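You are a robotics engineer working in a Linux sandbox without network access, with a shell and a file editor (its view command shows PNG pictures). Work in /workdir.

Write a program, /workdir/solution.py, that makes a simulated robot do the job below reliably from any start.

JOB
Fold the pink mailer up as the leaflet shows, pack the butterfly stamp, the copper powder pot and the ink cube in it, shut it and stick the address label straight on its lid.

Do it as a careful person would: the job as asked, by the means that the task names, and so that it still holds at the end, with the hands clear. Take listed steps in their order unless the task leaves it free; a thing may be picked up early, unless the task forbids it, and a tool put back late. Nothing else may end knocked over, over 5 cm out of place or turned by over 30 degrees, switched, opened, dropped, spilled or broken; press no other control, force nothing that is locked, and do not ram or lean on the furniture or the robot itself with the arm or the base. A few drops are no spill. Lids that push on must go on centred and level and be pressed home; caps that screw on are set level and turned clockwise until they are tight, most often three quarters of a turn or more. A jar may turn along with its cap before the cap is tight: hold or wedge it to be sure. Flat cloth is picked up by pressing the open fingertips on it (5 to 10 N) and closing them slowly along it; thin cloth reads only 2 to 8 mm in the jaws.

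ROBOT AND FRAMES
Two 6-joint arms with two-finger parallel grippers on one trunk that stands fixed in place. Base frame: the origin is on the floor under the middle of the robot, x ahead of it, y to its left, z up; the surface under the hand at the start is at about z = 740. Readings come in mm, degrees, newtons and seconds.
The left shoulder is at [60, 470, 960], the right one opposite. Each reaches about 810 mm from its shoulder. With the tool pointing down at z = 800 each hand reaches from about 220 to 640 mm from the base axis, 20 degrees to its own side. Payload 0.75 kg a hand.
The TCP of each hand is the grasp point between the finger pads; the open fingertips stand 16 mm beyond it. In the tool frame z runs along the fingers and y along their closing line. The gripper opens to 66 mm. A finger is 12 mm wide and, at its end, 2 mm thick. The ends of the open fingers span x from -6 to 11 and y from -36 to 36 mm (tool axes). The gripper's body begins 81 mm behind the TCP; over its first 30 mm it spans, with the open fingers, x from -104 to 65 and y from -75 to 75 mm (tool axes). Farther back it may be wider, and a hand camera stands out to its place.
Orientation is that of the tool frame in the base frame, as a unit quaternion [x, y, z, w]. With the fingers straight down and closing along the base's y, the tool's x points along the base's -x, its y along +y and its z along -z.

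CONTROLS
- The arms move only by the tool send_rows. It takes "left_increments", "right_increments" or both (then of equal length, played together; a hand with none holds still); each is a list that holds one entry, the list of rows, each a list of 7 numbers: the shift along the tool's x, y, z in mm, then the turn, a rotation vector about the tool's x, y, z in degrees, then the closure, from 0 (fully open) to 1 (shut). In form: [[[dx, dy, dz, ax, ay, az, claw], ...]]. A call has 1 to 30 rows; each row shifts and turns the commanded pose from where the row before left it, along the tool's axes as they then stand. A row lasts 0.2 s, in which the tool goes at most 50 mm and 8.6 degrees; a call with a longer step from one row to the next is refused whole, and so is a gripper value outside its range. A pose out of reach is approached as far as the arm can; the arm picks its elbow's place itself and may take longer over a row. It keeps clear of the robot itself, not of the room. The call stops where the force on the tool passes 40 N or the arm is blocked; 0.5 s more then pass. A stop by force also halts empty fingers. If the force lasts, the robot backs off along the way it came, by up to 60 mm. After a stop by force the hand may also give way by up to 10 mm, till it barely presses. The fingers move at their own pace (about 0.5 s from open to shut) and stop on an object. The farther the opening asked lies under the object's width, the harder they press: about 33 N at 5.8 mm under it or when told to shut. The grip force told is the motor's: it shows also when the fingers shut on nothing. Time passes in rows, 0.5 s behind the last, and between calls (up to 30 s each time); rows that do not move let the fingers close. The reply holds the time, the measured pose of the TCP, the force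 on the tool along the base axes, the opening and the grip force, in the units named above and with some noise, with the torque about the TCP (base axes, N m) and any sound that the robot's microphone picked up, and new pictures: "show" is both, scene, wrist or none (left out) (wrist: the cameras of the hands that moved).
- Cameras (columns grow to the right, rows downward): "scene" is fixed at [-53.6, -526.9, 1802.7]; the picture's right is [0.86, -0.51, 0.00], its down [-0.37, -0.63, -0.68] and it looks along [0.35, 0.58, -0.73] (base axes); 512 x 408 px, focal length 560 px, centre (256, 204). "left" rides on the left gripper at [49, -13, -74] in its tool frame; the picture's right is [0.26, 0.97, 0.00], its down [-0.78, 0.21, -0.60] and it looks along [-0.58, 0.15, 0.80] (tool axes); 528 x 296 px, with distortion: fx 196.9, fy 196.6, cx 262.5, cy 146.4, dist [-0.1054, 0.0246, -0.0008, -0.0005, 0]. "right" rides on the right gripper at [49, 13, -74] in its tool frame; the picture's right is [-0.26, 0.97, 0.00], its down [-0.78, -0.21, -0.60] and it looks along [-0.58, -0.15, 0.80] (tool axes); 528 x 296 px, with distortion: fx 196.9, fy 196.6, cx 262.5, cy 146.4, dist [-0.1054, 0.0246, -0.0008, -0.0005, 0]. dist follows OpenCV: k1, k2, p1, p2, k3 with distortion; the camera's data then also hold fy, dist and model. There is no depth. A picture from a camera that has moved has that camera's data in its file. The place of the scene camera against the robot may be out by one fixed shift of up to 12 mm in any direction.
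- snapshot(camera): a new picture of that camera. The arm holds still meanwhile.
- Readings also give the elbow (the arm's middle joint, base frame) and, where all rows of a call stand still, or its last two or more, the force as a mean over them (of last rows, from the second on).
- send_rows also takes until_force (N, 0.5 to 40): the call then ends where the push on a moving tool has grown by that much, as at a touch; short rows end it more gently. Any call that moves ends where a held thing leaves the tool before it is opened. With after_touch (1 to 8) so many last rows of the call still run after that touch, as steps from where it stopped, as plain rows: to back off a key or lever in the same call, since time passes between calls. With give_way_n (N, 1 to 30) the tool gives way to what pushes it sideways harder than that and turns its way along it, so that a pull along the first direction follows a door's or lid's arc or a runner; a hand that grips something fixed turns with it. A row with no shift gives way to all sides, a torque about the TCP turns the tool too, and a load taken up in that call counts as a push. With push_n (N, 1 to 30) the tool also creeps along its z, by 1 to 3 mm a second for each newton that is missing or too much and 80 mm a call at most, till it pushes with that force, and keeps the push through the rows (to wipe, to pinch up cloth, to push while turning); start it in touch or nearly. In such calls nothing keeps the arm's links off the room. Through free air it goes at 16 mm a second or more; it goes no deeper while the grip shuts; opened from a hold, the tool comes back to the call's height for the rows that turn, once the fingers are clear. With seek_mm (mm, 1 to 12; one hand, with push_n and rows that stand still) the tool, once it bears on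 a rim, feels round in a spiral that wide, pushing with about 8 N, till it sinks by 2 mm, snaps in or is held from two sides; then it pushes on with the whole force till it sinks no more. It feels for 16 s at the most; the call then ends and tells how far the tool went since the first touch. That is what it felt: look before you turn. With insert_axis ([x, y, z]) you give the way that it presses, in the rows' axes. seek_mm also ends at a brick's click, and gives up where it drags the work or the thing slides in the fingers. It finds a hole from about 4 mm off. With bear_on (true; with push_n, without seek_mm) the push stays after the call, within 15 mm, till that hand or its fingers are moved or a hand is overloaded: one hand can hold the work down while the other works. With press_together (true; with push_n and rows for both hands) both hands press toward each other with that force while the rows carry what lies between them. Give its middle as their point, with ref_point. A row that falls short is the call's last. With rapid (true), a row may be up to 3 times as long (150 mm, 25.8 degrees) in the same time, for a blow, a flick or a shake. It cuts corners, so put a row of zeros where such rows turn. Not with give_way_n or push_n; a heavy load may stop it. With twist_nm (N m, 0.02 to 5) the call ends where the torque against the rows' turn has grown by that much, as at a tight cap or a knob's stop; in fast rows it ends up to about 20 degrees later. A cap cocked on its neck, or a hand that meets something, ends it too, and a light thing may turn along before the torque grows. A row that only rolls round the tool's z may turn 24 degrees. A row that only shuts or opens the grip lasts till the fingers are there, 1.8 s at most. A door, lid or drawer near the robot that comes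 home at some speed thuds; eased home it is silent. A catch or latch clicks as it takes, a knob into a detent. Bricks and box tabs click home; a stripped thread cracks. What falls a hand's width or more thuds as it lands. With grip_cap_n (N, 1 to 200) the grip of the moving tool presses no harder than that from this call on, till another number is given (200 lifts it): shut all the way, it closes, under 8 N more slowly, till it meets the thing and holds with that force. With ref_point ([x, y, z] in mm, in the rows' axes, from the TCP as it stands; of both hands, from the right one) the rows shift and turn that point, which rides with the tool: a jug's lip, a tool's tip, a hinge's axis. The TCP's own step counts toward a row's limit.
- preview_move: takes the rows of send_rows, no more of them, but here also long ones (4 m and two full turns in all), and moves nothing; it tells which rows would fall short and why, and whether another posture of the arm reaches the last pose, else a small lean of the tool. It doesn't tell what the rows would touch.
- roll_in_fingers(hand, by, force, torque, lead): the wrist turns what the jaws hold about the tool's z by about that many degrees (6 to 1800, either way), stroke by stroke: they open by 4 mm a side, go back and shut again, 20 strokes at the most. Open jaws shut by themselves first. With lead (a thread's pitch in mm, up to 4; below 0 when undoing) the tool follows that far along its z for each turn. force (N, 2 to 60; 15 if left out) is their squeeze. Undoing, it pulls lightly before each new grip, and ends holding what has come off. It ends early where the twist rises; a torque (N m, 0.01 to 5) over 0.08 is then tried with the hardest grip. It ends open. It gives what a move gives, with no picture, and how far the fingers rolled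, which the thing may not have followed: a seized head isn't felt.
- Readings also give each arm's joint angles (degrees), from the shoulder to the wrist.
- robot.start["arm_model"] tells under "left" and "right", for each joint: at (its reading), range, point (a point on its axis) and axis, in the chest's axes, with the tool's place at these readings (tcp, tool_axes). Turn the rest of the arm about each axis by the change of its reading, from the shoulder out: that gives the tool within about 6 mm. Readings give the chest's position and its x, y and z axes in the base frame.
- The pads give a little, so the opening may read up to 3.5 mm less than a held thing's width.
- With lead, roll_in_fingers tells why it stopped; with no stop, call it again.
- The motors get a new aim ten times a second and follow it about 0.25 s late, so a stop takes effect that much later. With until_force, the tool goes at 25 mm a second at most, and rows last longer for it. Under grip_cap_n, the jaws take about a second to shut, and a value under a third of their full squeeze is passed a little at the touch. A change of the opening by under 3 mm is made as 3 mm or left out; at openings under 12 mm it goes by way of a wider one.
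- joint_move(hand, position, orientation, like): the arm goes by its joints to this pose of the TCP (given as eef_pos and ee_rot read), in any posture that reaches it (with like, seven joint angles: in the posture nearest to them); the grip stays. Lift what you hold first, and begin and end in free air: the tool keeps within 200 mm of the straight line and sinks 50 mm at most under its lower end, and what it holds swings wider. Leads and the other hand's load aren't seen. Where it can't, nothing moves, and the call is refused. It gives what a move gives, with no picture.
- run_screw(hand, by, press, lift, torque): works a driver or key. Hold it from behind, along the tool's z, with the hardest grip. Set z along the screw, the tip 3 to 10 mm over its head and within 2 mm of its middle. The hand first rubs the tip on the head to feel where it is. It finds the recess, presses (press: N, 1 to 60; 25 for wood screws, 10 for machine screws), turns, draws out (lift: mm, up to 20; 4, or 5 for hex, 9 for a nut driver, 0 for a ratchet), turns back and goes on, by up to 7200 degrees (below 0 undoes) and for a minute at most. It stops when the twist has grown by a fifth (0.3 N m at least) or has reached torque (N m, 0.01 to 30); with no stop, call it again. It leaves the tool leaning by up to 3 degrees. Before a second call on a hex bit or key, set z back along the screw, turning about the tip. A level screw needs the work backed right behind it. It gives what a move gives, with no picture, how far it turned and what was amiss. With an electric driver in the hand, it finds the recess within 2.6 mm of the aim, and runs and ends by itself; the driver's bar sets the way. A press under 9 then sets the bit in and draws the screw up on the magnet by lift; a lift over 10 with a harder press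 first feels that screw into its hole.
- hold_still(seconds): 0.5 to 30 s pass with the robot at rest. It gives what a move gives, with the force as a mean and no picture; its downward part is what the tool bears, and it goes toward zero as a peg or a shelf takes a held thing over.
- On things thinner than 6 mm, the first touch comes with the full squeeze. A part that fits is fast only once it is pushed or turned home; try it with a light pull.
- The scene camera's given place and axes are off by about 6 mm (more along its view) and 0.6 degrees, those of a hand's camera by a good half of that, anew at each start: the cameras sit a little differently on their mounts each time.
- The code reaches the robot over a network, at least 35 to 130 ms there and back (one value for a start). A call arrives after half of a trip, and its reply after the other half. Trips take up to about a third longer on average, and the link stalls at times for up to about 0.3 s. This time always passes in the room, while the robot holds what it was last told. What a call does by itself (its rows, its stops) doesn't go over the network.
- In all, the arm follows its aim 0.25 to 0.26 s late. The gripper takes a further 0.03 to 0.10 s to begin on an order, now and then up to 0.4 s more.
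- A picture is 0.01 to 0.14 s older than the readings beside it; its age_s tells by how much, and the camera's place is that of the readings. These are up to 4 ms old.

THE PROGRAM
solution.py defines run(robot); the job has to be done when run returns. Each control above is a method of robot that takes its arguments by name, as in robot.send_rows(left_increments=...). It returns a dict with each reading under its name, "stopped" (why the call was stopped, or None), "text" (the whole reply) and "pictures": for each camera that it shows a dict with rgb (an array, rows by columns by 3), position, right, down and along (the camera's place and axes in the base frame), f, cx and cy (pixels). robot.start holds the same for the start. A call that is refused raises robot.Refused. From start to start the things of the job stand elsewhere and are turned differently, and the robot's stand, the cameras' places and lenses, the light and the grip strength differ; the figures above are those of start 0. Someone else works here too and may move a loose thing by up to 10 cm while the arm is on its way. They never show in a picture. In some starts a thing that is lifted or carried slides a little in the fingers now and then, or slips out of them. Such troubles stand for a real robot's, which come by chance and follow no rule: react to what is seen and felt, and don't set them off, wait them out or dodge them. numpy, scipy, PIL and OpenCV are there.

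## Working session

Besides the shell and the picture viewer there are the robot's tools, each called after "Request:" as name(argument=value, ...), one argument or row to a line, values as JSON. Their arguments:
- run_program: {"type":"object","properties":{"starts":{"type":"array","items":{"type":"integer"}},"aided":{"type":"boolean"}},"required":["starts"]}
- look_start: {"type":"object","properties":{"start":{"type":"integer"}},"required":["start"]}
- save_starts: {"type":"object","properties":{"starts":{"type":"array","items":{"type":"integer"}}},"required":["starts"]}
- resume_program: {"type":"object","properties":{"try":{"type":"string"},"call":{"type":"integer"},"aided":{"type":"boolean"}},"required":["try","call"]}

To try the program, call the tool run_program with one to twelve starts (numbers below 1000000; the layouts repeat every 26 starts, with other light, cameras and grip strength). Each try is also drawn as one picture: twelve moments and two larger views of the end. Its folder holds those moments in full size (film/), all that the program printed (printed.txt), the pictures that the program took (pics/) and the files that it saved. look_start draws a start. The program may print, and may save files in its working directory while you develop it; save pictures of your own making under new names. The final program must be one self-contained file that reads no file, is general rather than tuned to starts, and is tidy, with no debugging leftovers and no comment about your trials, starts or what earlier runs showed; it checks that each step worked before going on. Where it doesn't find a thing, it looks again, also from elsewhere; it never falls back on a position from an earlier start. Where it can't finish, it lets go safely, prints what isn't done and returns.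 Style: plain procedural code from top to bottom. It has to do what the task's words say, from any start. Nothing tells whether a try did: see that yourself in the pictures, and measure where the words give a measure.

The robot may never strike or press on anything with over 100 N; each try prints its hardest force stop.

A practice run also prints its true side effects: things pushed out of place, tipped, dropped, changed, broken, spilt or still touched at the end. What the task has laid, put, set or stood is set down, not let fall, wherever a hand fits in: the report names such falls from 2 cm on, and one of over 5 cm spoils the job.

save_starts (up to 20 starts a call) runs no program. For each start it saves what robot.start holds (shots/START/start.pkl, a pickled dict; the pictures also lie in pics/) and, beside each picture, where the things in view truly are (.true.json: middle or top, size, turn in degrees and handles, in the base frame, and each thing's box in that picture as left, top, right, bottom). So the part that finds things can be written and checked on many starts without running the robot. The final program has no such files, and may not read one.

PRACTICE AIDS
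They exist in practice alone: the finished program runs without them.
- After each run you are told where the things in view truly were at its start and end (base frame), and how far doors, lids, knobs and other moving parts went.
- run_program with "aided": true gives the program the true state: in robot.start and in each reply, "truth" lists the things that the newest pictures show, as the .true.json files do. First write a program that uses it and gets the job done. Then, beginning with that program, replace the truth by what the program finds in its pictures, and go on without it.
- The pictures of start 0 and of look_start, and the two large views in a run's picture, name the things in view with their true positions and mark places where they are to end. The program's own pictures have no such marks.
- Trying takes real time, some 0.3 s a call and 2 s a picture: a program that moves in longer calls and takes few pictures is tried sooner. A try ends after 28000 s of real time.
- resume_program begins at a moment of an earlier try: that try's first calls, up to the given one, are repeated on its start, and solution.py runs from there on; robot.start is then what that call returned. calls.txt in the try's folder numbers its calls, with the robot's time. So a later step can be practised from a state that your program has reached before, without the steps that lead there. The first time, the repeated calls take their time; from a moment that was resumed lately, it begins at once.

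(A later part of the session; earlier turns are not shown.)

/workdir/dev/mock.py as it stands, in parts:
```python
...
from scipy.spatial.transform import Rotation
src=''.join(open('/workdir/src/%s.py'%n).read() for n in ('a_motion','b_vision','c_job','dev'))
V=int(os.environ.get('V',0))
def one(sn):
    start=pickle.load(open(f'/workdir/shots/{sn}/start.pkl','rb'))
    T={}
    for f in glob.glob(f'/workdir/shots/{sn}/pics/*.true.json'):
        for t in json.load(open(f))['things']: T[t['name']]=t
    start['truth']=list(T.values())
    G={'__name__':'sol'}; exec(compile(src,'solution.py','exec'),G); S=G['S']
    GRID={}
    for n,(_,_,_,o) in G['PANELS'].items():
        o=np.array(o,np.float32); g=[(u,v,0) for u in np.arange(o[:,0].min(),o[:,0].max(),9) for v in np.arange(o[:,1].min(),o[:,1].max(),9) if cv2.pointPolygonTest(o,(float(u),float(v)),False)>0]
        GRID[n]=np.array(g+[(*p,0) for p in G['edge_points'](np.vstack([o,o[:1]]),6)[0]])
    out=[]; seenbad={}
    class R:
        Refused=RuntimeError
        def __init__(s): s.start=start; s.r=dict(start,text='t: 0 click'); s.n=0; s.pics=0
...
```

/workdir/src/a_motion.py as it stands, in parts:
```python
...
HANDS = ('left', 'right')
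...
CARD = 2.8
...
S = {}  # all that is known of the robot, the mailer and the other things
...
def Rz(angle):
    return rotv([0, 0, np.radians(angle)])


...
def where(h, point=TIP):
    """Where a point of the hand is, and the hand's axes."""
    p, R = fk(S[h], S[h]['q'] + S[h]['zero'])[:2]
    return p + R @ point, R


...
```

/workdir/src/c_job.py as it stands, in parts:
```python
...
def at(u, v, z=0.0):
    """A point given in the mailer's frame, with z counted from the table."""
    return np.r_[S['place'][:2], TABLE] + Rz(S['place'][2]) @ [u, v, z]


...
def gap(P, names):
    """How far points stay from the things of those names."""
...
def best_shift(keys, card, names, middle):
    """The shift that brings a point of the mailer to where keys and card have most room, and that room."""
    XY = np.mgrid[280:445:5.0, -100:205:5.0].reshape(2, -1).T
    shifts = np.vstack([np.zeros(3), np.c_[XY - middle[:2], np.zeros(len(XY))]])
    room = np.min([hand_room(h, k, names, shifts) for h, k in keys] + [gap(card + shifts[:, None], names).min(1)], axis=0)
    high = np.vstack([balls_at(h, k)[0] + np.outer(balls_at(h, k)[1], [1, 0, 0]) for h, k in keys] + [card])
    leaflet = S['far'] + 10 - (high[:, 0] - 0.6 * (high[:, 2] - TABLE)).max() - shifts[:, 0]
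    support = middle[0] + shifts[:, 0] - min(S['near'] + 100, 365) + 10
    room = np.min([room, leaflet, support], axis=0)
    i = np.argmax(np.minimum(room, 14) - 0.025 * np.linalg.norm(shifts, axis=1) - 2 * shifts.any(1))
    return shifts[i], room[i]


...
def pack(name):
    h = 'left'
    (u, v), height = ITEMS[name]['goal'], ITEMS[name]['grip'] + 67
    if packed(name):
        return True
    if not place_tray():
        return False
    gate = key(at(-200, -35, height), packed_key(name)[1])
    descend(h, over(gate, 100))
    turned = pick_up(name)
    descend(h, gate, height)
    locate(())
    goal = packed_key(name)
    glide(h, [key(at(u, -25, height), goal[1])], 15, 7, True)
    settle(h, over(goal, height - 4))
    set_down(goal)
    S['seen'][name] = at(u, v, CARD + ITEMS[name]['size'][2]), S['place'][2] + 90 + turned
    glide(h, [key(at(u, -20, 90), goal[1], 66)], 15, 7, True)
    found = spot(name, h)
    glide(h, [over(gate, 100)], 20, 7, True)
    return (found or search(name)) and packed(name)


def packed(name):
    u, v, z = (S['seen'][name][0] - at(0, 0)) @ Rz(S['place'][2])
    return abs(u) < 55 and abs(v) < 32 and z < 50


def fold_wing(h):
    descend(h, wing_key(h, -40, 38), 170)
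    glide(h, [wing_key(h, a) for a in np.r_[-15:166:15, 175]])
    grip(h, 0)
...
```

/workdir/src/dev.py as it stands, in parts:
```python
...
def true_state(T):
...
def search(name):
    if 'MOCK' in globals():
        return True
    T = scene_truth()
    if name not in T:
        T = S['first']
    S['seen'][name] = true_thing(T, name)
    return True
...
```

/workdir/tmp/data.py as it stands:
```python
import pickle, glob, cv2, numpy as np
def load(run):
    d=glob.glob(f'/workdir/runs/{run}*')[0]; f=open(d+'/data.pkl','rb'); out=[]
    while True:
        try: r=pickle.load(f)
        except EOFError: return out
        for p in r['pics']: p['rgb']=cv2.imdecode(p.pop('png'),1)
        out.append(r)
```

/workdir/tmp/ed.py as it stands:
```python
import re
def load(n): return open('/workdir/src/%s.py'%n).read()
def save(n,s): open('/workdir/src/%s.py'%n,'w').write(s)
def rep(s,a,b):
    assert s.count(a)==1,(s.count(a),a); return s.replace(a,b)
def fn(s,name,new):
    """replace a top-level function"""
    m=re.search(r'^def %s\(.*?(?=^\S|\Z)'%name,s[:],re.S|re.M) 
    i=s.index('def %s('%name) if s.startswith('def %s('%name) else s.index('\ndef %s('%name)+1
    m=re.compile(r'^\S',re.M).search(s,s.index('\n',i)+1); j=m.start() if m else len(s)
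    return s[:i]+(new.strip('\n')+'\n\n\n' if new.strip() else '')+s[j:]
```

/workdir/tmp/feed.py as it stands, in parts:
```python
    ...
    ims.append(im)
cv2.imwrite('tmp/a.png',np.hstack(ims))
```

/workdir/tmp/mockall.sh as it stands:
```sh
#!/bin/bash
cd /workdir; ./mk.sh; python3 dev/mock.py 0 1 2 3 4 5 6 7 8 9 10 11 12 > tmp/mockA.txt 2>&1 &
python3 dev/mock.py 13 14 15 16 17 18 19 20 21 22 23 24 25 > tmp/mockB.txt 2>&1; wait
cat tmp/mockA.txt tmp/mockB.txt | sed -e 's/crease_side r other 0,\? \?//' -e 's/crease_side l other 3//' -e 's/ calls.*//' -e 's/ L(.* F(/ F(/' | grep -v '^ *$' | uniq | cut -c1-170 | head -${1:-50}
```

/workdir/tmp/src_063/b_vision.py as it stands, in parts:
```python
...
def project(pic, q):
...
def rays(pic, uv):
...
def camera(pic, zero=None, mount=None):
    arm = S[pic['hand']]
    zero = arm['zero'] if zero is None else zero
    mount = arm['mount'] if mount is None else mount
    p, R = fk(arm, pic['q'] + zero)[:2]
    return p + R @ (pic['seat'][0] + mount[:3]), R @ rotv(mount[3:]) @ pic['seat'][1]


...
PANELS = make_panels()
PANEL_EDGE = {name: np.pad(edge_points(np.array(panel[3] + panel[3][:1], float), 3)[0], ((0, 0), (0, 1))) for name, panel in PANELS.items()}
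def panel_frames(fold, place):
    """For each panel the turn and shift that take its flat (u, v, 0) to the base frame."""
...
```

```bash
cd /workdir && python3 - <<'E'
import sys; sys.path.insert(0,'tmp')
from ed import *
s=load('c_job')
s=rep(s,"""    return (found or search(name)) and packed(name)
""","""    return (found or search(name)) and packed(name)
""")
s=fn(s,'packed','''
def packed(name):
    """Whether a thing stands in the tray; from then on it goes where the tray goes."""
    u, v, z = (S['seen'][name][0] - at(0, 0)) @ Rz(S['place'][2])
    if abs(u) < 55 and abs(v) < 32 and z < 50:
        del S['seen'][name]
    return name not in S['seen']
''')
s=rep(s,"+ [gap(card + shifts[:, None], names).min(1)], axis=0)","\n                  + [gap(card + f * shifts[:, None], names).min(1) + 8 * (f < 1) for f in (0.5, 1)], axis=0)")
s=s.replace("for h, k in keys] \n","for h, k in keys]\n")
save('c_job',s)
from data import load as L
import cv2, numpy as np
D=L('065_start8')
print([(i,r['kind'][:3],r['n'],r['by'].split('<')[-1].split(':')[0]) for i,r in enumerate(D)])
def mont(items,cols,out,sc=1):
    ims=[]
    for t,im in items:
        im=np.ascontiguousarray(im[...,::-1]); im=cv2.resize(im,None,fx=sc,fy=sc,interpolation=cv2.INTER_AREA); cv2.putText(im,t,(4,14),0,0.5,(0,255,255),1); ims.append(im)
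    while len(ims)%cols: ims.append(ims[0]*0)
    cv2.imwrite(out,np.vstack([np.hstack(ims[i:i+cols]) for i in range(0,len(ims),cols)]))
sel=[7,11,15,17,19,22,27,28,31,33]
mont([('%d %s'%(i,p['hand']),p['rgb']) for i in sel for p in D[i]['pics']],4,'tmp/a.png',0.85)
E
```

```text
[(0, 'ove', 5, 'survey'), (1, 'sur', 35, 'survey'), (2, 'spo', 42, 'clear_space'), (3, 'spo', 60, 'clear_space'), (4, 'loc', 67, 'turn_blank'), (5, 'loc', 75, 'fold_back_ear'), (6, 'loc', 87, 'fold_back_ear'), (7, 'loc', 98, 'fold_back_ear'), (8, 'loc', 110, 'fold_back_ear'), (9, 'loc', 121, 'fold_back_wall'), (10, 'loc', 134, 'fold_back_wall'), (11, 'loc', 146, 'fold_back_wall'), (12, 'loc', 161, 'fold_back_wall'), (13, 'loc', 164, 'start_front_wall'), (14, 'loc', 175, 'start_front_wall'), (15, 'loc', 197, 'start_front_wall'), (16, 'loc', 206, 'fold_front_wall'), (17, 'loc', 217, 'fold_front_wall'), (18, 'loc', 227, 'fold_front_ear'), (19, 'loc', 239, 'fold_front_ear'), (20, 'loc', 250, 'fold_front_ear'), (21, 'loc', 261, 'fold_front_ear'), (22, 'loc', 271, 'right_front_wall'), (23, 'loc', 281, 'right_front_wall'), (24, 'loc', 295, 'crease_side'), (25, 'loc', 305, 'crease_side'), (26, 'loc', 325, 'crease_side'), (27, 'loc', 329, 'roll_side'), (28, 'loc', 363, 'roll_side'), (29, 'loc', 374, 'crease_side'), (30, 'loc', 394, 'crease_side'), (31, 'loc', 397, 'roll_side'), (32, 'loc', 424, 'roll_side'), (33, 'loc', 433, 'place_tray'), (34, 'spo', 441, 'pack'), (35, 'loc', 454, 'pack'), (36, 'spo', 466, 'pack'), (37, 'spo', 475, 'pack'), (38, 'loc', 487, 'pack'), (39, 'spo', 499, 'pack'), (40, 'spo', 509, 'pack'), (41, 'loc', 520, 'pack'), (42, 'spo', 530, 'pack'), (43, 'loc', 535, 'fold_lid_flaps'), (44, 'loc', 577, 'fold_lid_flaps'), (45, 'loc', 583, 'shut_lid'), (46, 'loc', 604, 'shut_lid'), (47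, 'loc', 607, 'stick_label'), (48, 'spo', 612, 'stick_label'), (49, 'loc', 647, 'stick_label'), (50, 'spo', 648, 'stick_label')]
```

View /workdir/tmp/a.png

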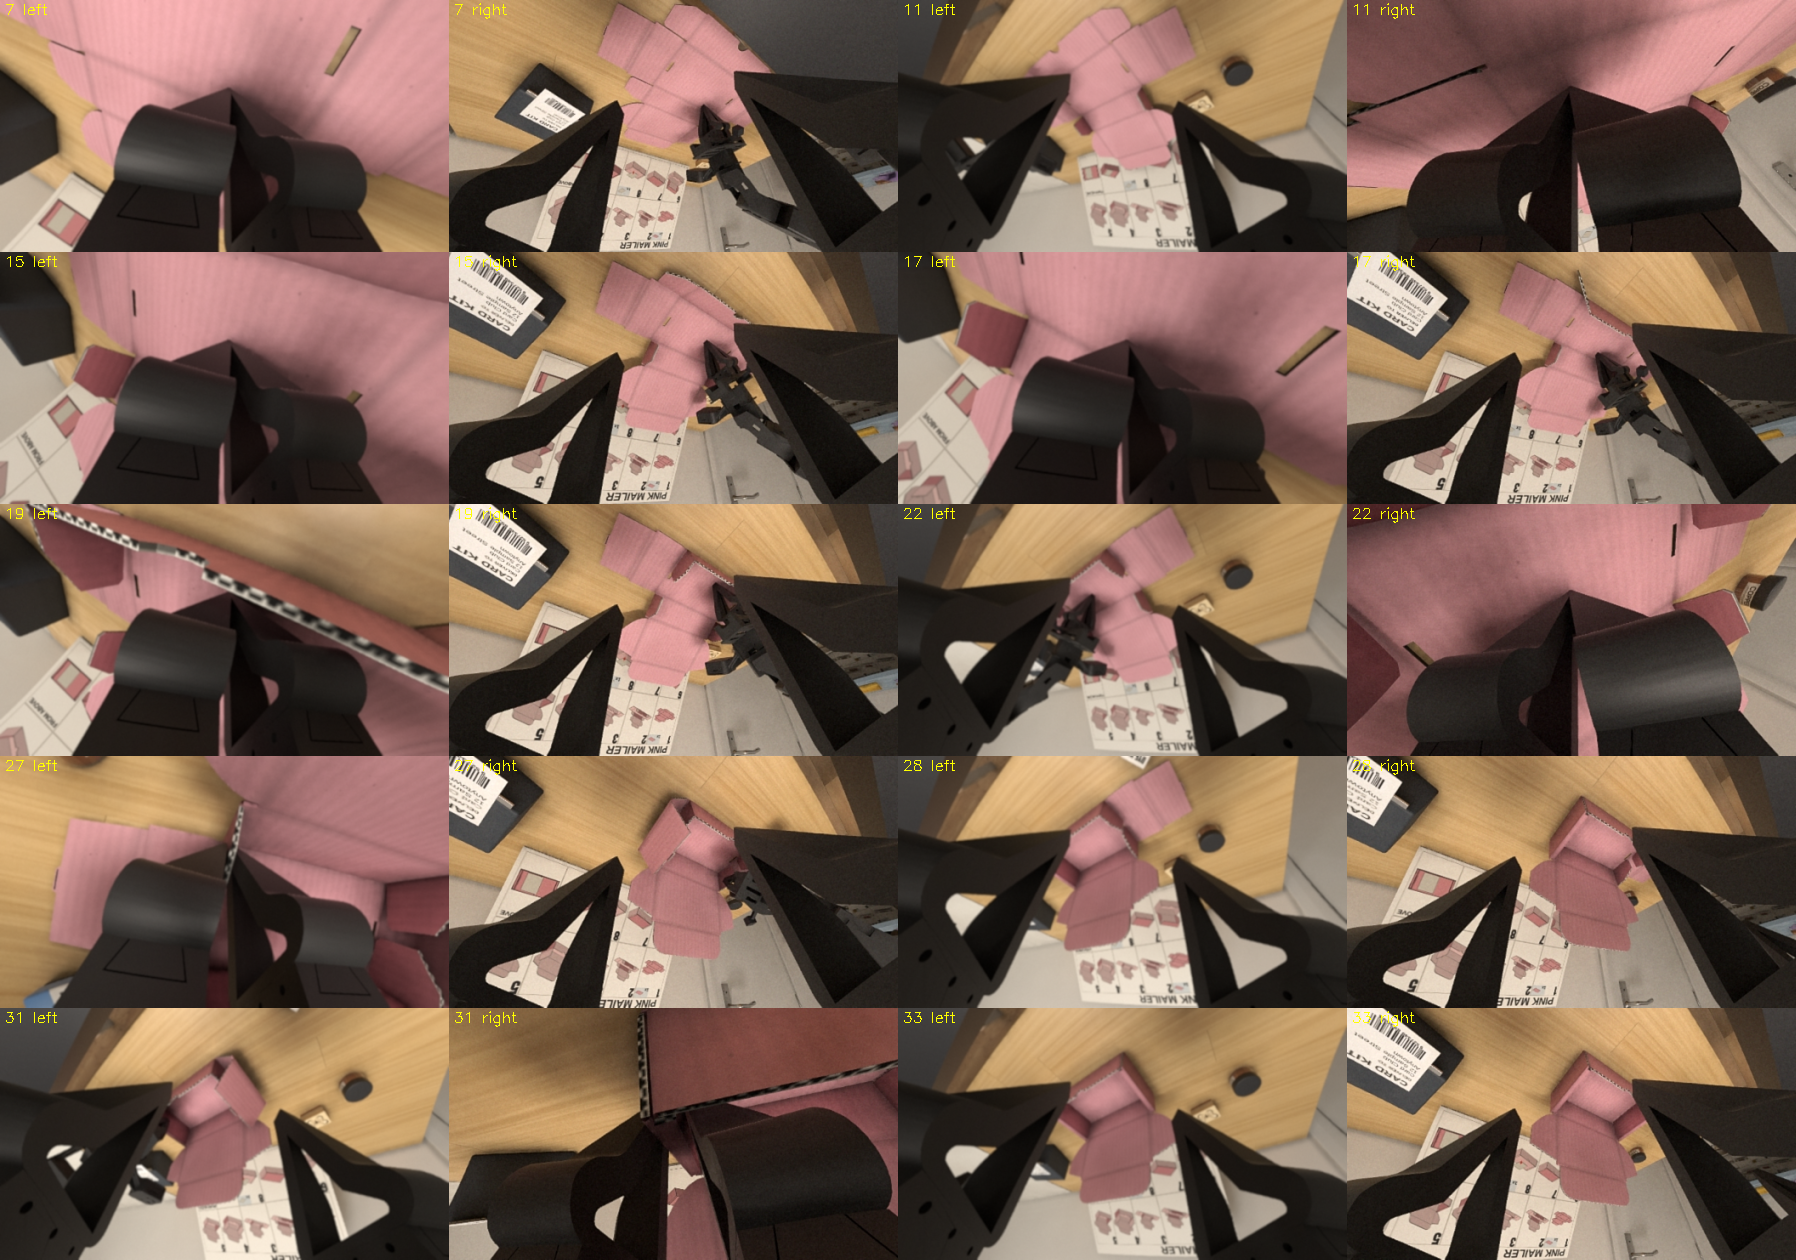

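```bash
cd /workdir
cat > tmp/vlib.py <<'E'
import sys, pickle, glob, time, numpy as np, cv2
sys.path.insert(0,'/workdir/tmp')
from data import load as load_run
G={'__name__':'sol'}
src=''.join(open('/workdir/src/%s.py'%n).read() for n in ('a_motion','b_vision','c_job','dev'))
exec(compile(src,'sol','exec'),G)
globals().update({k:v for k,v in G.items() if not k.startswith('__')})
def enter(r):
    S.clear(); S.update(r['arms']); S.update(place=np.array(r['place']),fold=dict(r['fold']),seen=dict(r['seen']))
    if r['gauge'] is not None: S['gauge']=r['gauge']
def truths(D):
    """best guess of the true place and fold at each locate record"""
    out={}; last={}
    for i,r in enumerate(D):
        if r['kind']!='locate': continue
        enter(r); place,fold=true_state(r['T'])
        out[i]=(place if place is not None else r['place'], dict(r['fold'],**fold), set(fold))
    return out
def mont(items,cols,out,sc=1):
    ims=[]
    for t,im in items:
        im=np.ascontiguousarray(im[...,::-1]); im=cv2.resize(im,None,fx=sc,fy=sc,interpolation=cv2.INTER_AREA if sc<1 else cv2.INTER_NEAREST); cv2.putText(im,t,(4,14),0,0.5,(0,255,255),1); ims.append(im)
    H=max(i.shape[0] for i in ims);W=max(i.shape[1] for i in ims)
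    ims=[cv2.copyMakeBorder(i,0,H-i.shape[0],0,W-i.shape[1],0) for i in ims]
    while len(ims)%cols: ims.append(ims[0]*0)
    cv2.imwrite(out,np.vstack([np.hstack(ims[i:i+cols]) for i in range(0,len(ims),cols)]))
RUNS=sorted(d.split('/')[-2] for d in glob.glob('/workdir/runs/*/data.pkl'))
E
cat >> src/b_vision.py <<'E'
def panel_mask(outline):
    """A panel on the flat blank as a picture with one pixel a millimetre and u = v = 0 at (210, 110)."""
    fine = np.zeros((370 * 8, 420 * 8), np.uint8)
    cv2.fillPoly(fine, [np.int32(np.round((np.array(outline) + [210.5, 110.5]) * 8 - 0.5))], 255)
    return cv2.resize(fine, (420, 370), interpolation=cv2.INTER_AREA).astype(np.float32) / 255


PANEL_MASK = {name: panel_mask(panel[3]) for name, panel in PANELS.items()}


def pixel_rays(pic):
    rows, columns = pic['rgb'].shape[:2]
    return rays(pic, np.mgrid[:columns, :rows].T + 0.5).reshape(rows, columns, 3).astype(np.float32)


def draw_mailer(pic, frames):
    """How much of each pixel of a picture would show card, and how much the card's darker outside."""
    c, C = pic['pose']
    card, outside = np.zeros((2,) + pic['rgb'].shape[:2], np.float32)
    depth = card + 1e4
    for name, (R, t) in frames.items():
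        uv = project(pic, (PANEL_EDGE[name][::3] @ R.T + t - c) @ C)
        (x0, y0), (x1, y1) = np.maximum([uv.min(0) - 4, uv.max(0) + 5], 0).astype(int)
        box, eye = np.s_[y0:y1, x0:x1], (R.T @ (c - t)).astype(np.float32)
        if card[box].size and abs(eye[2]) > CARD:
            D = cv2.transform(pic['all rays'][box], R.T @ C)
            k = np.float32(np.sign(eye[2]) * CARD / 2 - eye[2]) / (D[..., 2] + 1e-9)
            cover = cv2.remap(PANEL_MASK[name], eye[0] + 210 + k * D[..., 0], eye[1] + 110 + k * D[..., 1], cv2.INTER_LINEAR) * (k > 0)
            card[box] += cover
            cover *= k < depth[box]
            outside[box] += cover * ((eye[2] < 0) - outside[box])
            depth[box] = np.where(cover > 0.5, k, depth[box])
    return np.minimum(card, 1), outside


E
cat > tmp/v1.py <<'E'
from vlib import *
for run in RUNS:
    if not run.startswith('065'): continue
    D=load_run(run); TR=truths(D)
    for h in HANDS:
        F={0:[],1:[],2:[]}
        for i,(place,fold,known) in TR.items():
            r=D[i]; enter(r)
            if S[h]['press'] or i%2: continue
            pic=r['pics'][HANDS.index(h)]; pic['pose']=camera(pic); pic['all rays']=pixel_rays(pic)
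            t=time.time(); card,out=draw_mailer(pic,panel_frames(fold,place)); dt=time.time()-t
            L=np.log(cv2.GaussianBlur(pic['rgb'].astype(np.float32),(0,0),0.7)+6)
            f=np.dstack([L[...,2]+0.6*L[...,0]-1.6*L[...,1],L[...,0]-L[...,1],pic['rgb'].max(-1)/np.percentile(pic['rgb'].max(-1),85)])
            lit=cv2.erode((f[...,2]>0.3).astype(np.uint8),np.ones((5,5)))>0
            er=lambda m:(cv2.erode(m.astype(np.uint8),np.ones((5,5)))>0)&lit
            near=cv2.dilate((card>0.5).astype(np.uint8),np.ones((41,41)))>0
            F[0].append(f[er(card<0.1)&near]); F[1].append(f[er((card>0.9)&(out<0.1))]); F[2].append(f[er(out>0.9)])
        print(run[4:],h[0],*['| '+' '.join('%.2f/%.2f/%.2f'%tuple(np.percentile(np.vstack(F[c])[:,j],[10,50,90])) for j in range(2 if c<2 else 3)) for c in range(3)])
print(dt)
E
cd tmp && python3 v1.py
```

```text
start0 l | -0.25/-0.23/-0.02 0.00/0.15/0.17 | 0.16/0.20/0.24 0.20/0.28/0.32 | 0.18/0.22/0.38 0.36/0.43/0.50 0.46/0.67/0.78
start0 r | -0.25/-0.22/-0.04 0.01/0.15/0.17 | 0.19/0.21/0.24 0.27/0.29/0.33 | 0.19/0.22/0.33 0.35/0.38/0.45 0.49/0.72/0.83
start14 l | -0.24/-0.22/-0.03 0.01/0.14/0.16 | 0.21/0.22/0.23 0.25/0.26/0.28 | 0.24/0.28/0.30 0.41/0.43/0.44 0.57/0.63/0.67
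start14 r | -0.23/-0.20/-0.02 0.01/0.15/0.18 | 0.22/0.23/0.26 0.27/0.28/0.31 | 0.20/0.24/0.26 0.35/0.39/0.44 0.60/0.77/0.87
start15 l | -0.23/-0.20/-0.01 0.05/0.19/0.22 | 0.23/0.25/0.29 0.31/0.33/0.38 | 0.19/0.26/0.44 0.34/0.48/0.57 0.51/0.71/1.12
start15 r | -0.26/-0.23/-0.04 -0.02/0.12/0.15 | 0.20/0.21/0.25 0.24/0.26/0.31 | -0.02/0.22/0.25 0.01/0.36/0.42 0.51/0.77/1.13
start16 l | -0.22/-0.19/-0.01 0.02/0.17/0.20 | 0.24/0.26/0.29 0.29/0.31/0.36 | 0.20/0.26/0.48 0.39/0.43/0.61 0.47/0.64/0.79
start16 r | -0.21/-0.17/0.01 0.01/0.16/0.18 | 0.26/0.28/0.30 0.28/0.30/0.34 | 0.26/0.28/0.39 0.36/0.41/0.44 0.49/0.64/0.86
start19 l | -0.25/-0.23/-0.03 0.06/0.21/0.24 | 0.21/0.22/0.24 0.32/0.33/0.36 | 0.24/0.28/0.31 0.50/0.51/0.52 0.52/0.57/0.61
start19 r | -0.26/-0.23/-0.04 0.06/0.21/0.23 | 0.20/0.21/0.23 0.32/0.33/0.36 | 0.24/0.26/0.28 0.46/0.49/0.50 0.64/0.70/0.74
start2 l | -0.20/-0.18/-0.00 0.08/0.21/0.25 | 0.25/0.26/0.30 0.33/0.34/0.39 | 0.22/0.28/0.44 0.36/0.50/0.58 0.47/0.65/1.07
start2 r | -0.21/-0.18/-0.00 0.04/0.18/0.20 | 0.24/0.26/0.29 0.29/0.30/0.36 | 0.03/0.27/0.30 0.07/0.37/0.45 0.60/0.80/1.11
start5 l | -0.28/-0.24/-0.06 0.06/0.19/0.23 | 0.19/0.21/0.24 0.31/0.33/0.39 | 0.15/0.23/0.37 0.34/0.48/0.56 0.45/0.59/1.11
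start5 r | -0.27/-0.23/-0.05 0.04/0.17/0.21 | 0.19/0.21/0.25 0.28/0.30/0.36 | 0.17/0.23/0.25 0.32/0.39/0.46 0.54/0.69/1.10
start8 l | -0.27/-0.23/-0.04 0.06/0.21/0.24 | 0.19/0.20/0.24 0.32/0.33/0.40 | 0.14/0.22/0.39 0.36/0.50/0.61 0.43/0.59/1.08
start8 r | -0.27/-0.24/-0.04 0.08/0.23/0.25 | 0.19/0.20/0.23 0.34/0.36/0.42 | 0.17/0.21/0.24 0.37/0.47/0.53 0.53/0.73/1.07
0.004806995391845703
```

```bash
cd /workdir && ls && wc -l src/*.py && cat src/b_vision.py
```

```text
__pycache__
b.sh
dev
mk.sh
pics
runs
shots
solution.py
src
start0
tmp
  402 src/a_motion.py
  235 src/b_vision.py
  922 src/c_job.py
  190 src/dev.py
 1749 total
# ---------------------------------------------------------------- vision
HALF = [(0, 252.7), (54, 252.7), (62.2, 249.6), (68, 244.6), (71.6, 238.2), (73.1, 231), (73.2, 205.9), (78.2, 205.9),
        (78.2, 198.9), (121.8, 183.7), (121.8, 150.1), (113.9, 136.4), (105.7, 124.9), (97.5, 116.4), (88, 109.7),
        (79, 106.7), (79, 105.3), (86, 105.3), (86, 103.3), (108.5, 101.5), (133.2, 87.2), (133.2, 58.6), (129.6, 54.4),
        (130, 53.2), (142.9, 53.2), (142.9, 49.5), (200.3, 46.2), (200.3, 9.2), (203.1, 7.2)]
HALF += [(x, -y) for x, y in HALF[:16:-1]] + [(11, -105.3), (9.5, -99.6), (5.5, -95.6), (0, -94.1)]


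def edge_points(poly, step):
    P, N = [], []
    for a, b in zip(poly, poly[1:]):
        L = np.linalg.norm(b - a)
        n = max(1, int(L / step))
        P += [a + (b - a) * (i + 0.5) / n for i in range(n)]
        N += [[(a - b)[1] / L, (b - a)[0] / L]] * n
    return np.array(P), np.array(N)


BLANK = np.array(HALF + [(-x, y) for x, y in HALF[-2::-1]], float)
RIM, RIM_NORMAL = edge_points(BLANK, 0.5)
RIM_TREE = cKDTree(RIM)


def cam_pose(pic):
    return np.array(pic['position'], float), square(np.array([pic['right'], pic['down'], pic['along']]).T)


def project(pic, q):
    z = np.maximum(q[..., 2], 1e-3)
    x, y = q[..., 0] / z, q[..., 1] / z
    if 'dist' in pic:
        k1, k2, p1, p2, _ = pic['dist']
        r2 = np.minimum(x * x + y * y, 6)
        k = 1 + k1 * r2 + k2 * r2 * r2
        x, y = x * k + 2 * p1 * x * y + p2 * (r2 + 2 * x * x), y * k + p1 * (r2 + 2 * y * y) + 2 * p2 * x * y
    return np.stack([pic['f'] * x + pic['cx'], pic.get('fy', pic['f']) * y + pic['cy']], -1)


def rays(pic, uv):
    uv = np.asarray(uv, float).reshape(-1, 2)
    x = xd = (uv[:, 0] - pic['cx']) / pic['f']
    y = yd = (uv[:, 1] - pic['cy']) / pic.get('fy', pic['f'])
    if 'dist' in pic:
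        k1, k2, p1, p2, _ = pic['dist']
        for _ in range(20):
            r2 = x * x + y * y
            k = 1 + k1 * r2 + k2 * r2 * r2
            x, y = (xd - 2 * p1 * x * y - p2 * (r2 + 2 * x * x)) / k, (yd - p1 * (r2 + 2 * y * y) - 2 * p2 * x * y) / k
    return np.stack([x, y, np.ones_like(x)], -1)


def dark_mask(rgb):
    v = cv2.GaussianBlur(rgb.max(-1).astype(np.float32), (0, 0), 0.7)
    return cv2.morphologyEx((v < 0.42 * np.percentile(v, 85)).astype(np.uint8), cv2.MORPH_OPEN, np.ones((5, 5)))


def pink_mask(rgb):
    L = np.log(cv2.GaussianBlur(rgb.astype(np.float32), (0, 0), 0.7) + 6)
    k = L[..., 2] + 0.6 * L[..., 0] - 1.6 * L[..., 1]
    v = rgb.max(-1)
    lit = v > 0.42 * np.percentile(v, 85)
    level = np.median(k[lit & (k > np.percentile(k[lit], 97) - 0.15)])
    return cv2.morphologyEx(((k > level - 0.2) & lit).astype(np.uint8), cv2.MORPH_OPEN, np.ones((3, 3)))


def pink_edge(rgb):
    f = rgb.astype(np.float32)
    lin = f[..., 2] + 0.45 * f[..., 0] - 1.45 * f[..., 1]
    m = pink_mask(rgb)
    dark = cv2.dilate(dark_mask(rgb), np.ones((9, 9)))
    core = cv2.erode(m, np.ones((5, 5))).astype(np.float32)
    near = cv2.dilate(m, np.ones((7, 7))) > 0
    rest = (~near & (dark == 0)).astype(np.float32)
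    level = sum(cv2.GaussianBlur(lin * w, (0, 0), 4) / (cv2.GaussianBlur(w, (0, 0), 4) + 1e-6) for w in (core, rest)) / 2
    a = np.where(core > 0, 5, np.where(near, cv2.GaussianBlur(lin, (0, 0), 0.6) - level, -5)).astype(np.float32)
    big = (cv2.resize(a, None, fx=4, fy=4, interpolation=cv2.INTER_LINEAR) > 0).astype(np.uint8)
    lines = [c[:, 0] for c in cv2.findContours(big, cv2.RETR_EXTERNAL, cv2.CHAIN_APPROX_NONE)[0] if cv2.contourArea(c) > 1000]
    if not lines:
        return np.zeros((0, 2))
    uv = (np.vstack(lines)[::8] + 0.5) / 4
    i = uv.astype(int)
    H, W = m.shape
    return uv[(dark[i[:, 1], i[:, 0]] == 0) & (uv[:, 0] > 3) & (uv[:, 0] < W - 3) & (uv[:, 1] > 3) & (uv[:, 1] < H - 3)]


def view(h):
    """A new picture of a hand's camera with the arm's readings."""
    pic = dict(S['robot'].snapshot(camera=h)['pictures'][h])
    c, C = cam_pose(pic)
    p, R = S[h]['read']
    pic.update(hand=h, q=S[h]['q'].copy(), seat=(R.T @ (c - p), R.T @ C))
    return pic


def camera(pic, zero=None, mount=None):
    arm = S[pic['hand']]
    zero = arm['zero'] if zero is None else zero
    mount = arm['mount'] if mount is None else mount
    p, R = fk(arm, pic['q'] + zero)[:2]
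    return p + R @ (pic['seat'][0] + mount[:3]), R @ rotv(mount[3:]) @ pic['seat'][1]


def on_blank(pic, c, C, place):
    D = pic['rays'] @ C.T
    t = (TABLE + CARD - c[2]) / np.minimum(D[:, 2], -1e-2)
    P = (c + D * t[:, None] - [place[0], place[1], 0]) @ Rz(place[2])
    return P[:, :2], t * np.linalg.norm(pic['rays'], axis=1) / pic['f']


def fit_camera(pic, place):
    """Pose of the camera from the outline of the flat blank, and its information matrix."""
    c, C = camera(pic)
    x = np.zeros(6)
    W = np.diag([15.0 ** -2] * 3 + [0.08 ** -2] * 3)
    steps = np.diag([1e-2] * 3 + [1e-4] * 3)
    for scale in (14, 12, 10, 8, 6, 4, 3, 2, 2, 1.5, 1, 1, 1, 1):
        P, px = on_blank(pic, c + x[:3], rotv(x[3:]) @ C, place)
        d, j = RIM_TREE.query(P)
        r = ((P - RIM[j]) * RIM_NORMAL[j]).sum(1) / px
        J = np.stack([((on_blank(pic, c + (x + e)[:3], rotv((x + e)[3:]) @ C, place)[0] - P) * RIM_NORMAL[j]).sum(1) / px / e.max()
                      for e in steps], 1)
        w = 1 / (1 + (d / px / scale) ** 2) ** 2 / scale ** 2 / 2
        H = J.T @ (J * w[:, None])
        x -= np.linalg.solve(H + W, J.T @ (w * r) + W @ x)
    return c + x[:3], rotv(x[3:]) @ C, H, int(np.sum(d / px < 1))


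def calibrate(pics):
    """Joint zeros, camera mounts and the blank's place from pictures of the flat blank."""
    seen, place = [], S['place']
    for pic in pics:
        pic['rays'] = rays(pic, pink_edge(pic['rgb']))
        c, C, H, count = fit_camera(pic, place)
        noise = np.linalg.inv(H + 1e-6 * np.eye(6)) + np.diag([0.6 ** 2] * 3 + [0.003 ** 2] * 3)
        if count > 80:
            seen.append((pic, c, C, np.linalg.cholesky(np.linalg.inv(noise)).T))
    origin = np.array([place[0], place[1], 0])
    spread = np.r_[np.tile(np.r_[np.radians([1, 0.6, 0.6, 2.5, 2.5, 2.5]), [4] * 3, np.radians([0.3] * 3)], 2), 30, 30, 5]

    def misfit(x):
        x = x * spread
        out = []
        for pic, c, C, L in seen:
            k = 12 * HANDS.index(pic['hand'])
            c1, C1 = camera(pic, x[k:k + 6], x[k + 6:k + 12])
            Y = Rz(x[26])
            out.append(L @ np.r_[c1 - (Y @ (c - origin) + origin + [x[24], x[25], 0]), logr(C1 @ (Y @ C).T)])
        return np.r_[np.concatenate(out), x / spread]

    fit = least_squares(misfit, np.zeros(27), loss='soft_l1', f_scale=2.0, diff_step=None)
    x = fit.x * spread
    for k, h in enumerate(HANDS):
        S[h]['zero'], S[h]['mount'] = x[12 * k:12 * k + 6], x[12 * k + 6:12 * k + 12]
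        print(h, np.degrees(S[h]['zero']).round(2), S[h]['mount'][:3].round(1), np.degrees(S[h]['mount'][3:]).round(2))
    print('calibrated on', len(seen), 'of', len(pics), 'chi', np.sqrt(2 * fit.cost / len(fit.fun)).round(2))
    S['place'] = place + x[24:]
    return True


def make_panels():
    """Each panel: its parent, a point on its crease, the direction it lies in, and its outline on the flat blank."""
    def both(half):
        return half + [(-u, v) for u, v in half[::-1]]
    ear = [(84.8, 53.4), (129.6, 54.4), (133.2, 58.6), (133.2, 87.2), (108.5, 101.5), (84.8, 103.3)]
    panels = {
        'base': (None, (0, 51.5), (0, -1), both([(88.2, -51.5), (88.2, 51.5)])),
        'front': ('base', (0, -51.5), (0, -1), both([(84.8, -51.5), (86, -105.3), (11, -105.3), (9.5, -99.6), (5.5, -95.6), (1, -94.1)])),
        'back': ('base', (0, 51.5), (0, 1), both([(84.8, 51.5), (86, 105.0)])),
        'lid': ('back', (0, 104.6), (0, 1), both([(78.6, 104.6), (78.2, 205.4)])),
        'tuck': ('lid', (0, 204.7), (0, 1), both([(73.2, 204.7), (73.1, 231), (71.6, 238.2), (68, 244.6), (62.2, 249.6), (54, 252.7)]))}
    for h, s in SIDE.items():
        for name, parent, crease, outline in (
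                ('front ear', 'front', 84.8, [(u, -v) for u, v in ear]),
                ('back ear', 'back', 84.8, ear),
                ('outer', 'base', 88.2, [(88.2, -53.2), (142.2, -53.2), (142.2, 53.2), (88.2, 53.2)]),
                ('top', h + ' outer', 141.25, [(141.25, -49.5), (148.1, -49.2), (148.1, 49.2), (141.25, 49.5)]),
                ('inner', h + ' top', 148.1, [(148.1, -49.2), (200.3, -46.2), (200.3, -9.2), (203.1, -7.2), (203.1, 7.2),
                                              (200.3, 9.2), (200.3, 46.2), (148.1, 49.2)]),
                ('wing', 'lid', 76.8, [(76.8, 106.3), (88, 109.7), (97.5, 116.4), (105.7, 124.9), (113.9, 136.4), (121.8, 150.1),
                                       (121.8, 183.7), (76.8, 199.4)])):
            panels[h + ' ' + name] = (parent, (s * crease, 0), (s, 0), [(s * u, v) for u, v in outline])
    return panels


PANELS = make_panels()
PANEL_EDGE = {name: np.pad(edge_points(np.array(panel[3] + panel[3][:1], float), 3)[0], ((0, 0), (0, 1))) for name, panel in PANELS.items()}


def panel_frames(fold, place):
    """For each panel the turn and shift that take its flat (u, v, 0) to the base frame."""
    frames = {None: (Rz(place[2]), np.array([place[0], place[1], TABLE + CARD / 2]))}
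    for name, (parent, crease, out, _) in PANELS.items():
        R, t = frames[parent]
        Q = rotv(np.radians(fold.get(name, 0.0)) * np.array([out[1], -out[0], 0]))
        c = np.array([crease[0], crease[1], 0])
        frames[name] = R @ Q, t + R @ (c - Q @ c)
    del frames[None]
    return frames


def panel_mask(outline):
    """A panel on the flat blank as a picture with one pixel a millimetre and u = v = 0 at (210, 110)."""
    fine = np.zeros((370 * 8, 420 * 8), np.uint8)
    cv2.fillPoly(fine, [np.int32(np.round((np.array(outline) + [210.5, 110.5]) * 8 - 0.5))], 255)
    return cv2.resize(fine, (420, 370), interpolation=cv2.INTER_AREA).astype(np.float32) / 255


PANEL_MASK = {name: panel_mask(panel[3]) for name, panel in PANELS.items()}


def pixel_rays(pic):
    rows, columns = pic['rgb'].shape[:2]
    return rays(pic, np.mgrid[:columns, :rows].T + 0.5).reshape(rows, columns, 3).astype(np.float32)


def draw_mailer(pic, frames):
    """How much of each pixel of a picture would show card, and how much the card's darker outside."""
    c, C = pic['pose']
    card, outside = np.zeros((2,) + pic['rgb'].shape[:2], np.float32)
    depth = card + 1e4
    for name, (R, t) in frames.items():
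        uv = project(pic, (PANEL_EDGE[name][::3] @ R.T + t - c) @ C)
        (x0, y0), (x1, y1) = np.maximum([uv.min(0) - 4, uv.max(0) + 5], 0).astype(int)
        box, eye = np.s_[y0:y1, x0:x1], (R.T @ (c - t)).astype(np.float32)
        if card[box].size and abs(eye[2]) > CARD:
            D = cv2.transform(pic['all rays'][box], R.T @ C)
            k = np.float32(np.sign(eye[2]) * CARD / 2 - eye[2]) / (D[..., 2] + 1e-9)
            cover = cv2.remap(PANEL_MASK[name], eye[0] + 210 + k * D[..., 0], eye[1] + 110 + k * D[..., 1], cv2.INTER_LINEAR) * (k > 0)
            card[box] += cover
            cover *= k < depth[box]
            outside[box] += cover * ((eye[2] < 0) - outside[box])
            depth[box] = np.where(cover > 0.5, k, depth[box])
    return np.minimum(card, 1), outside
```

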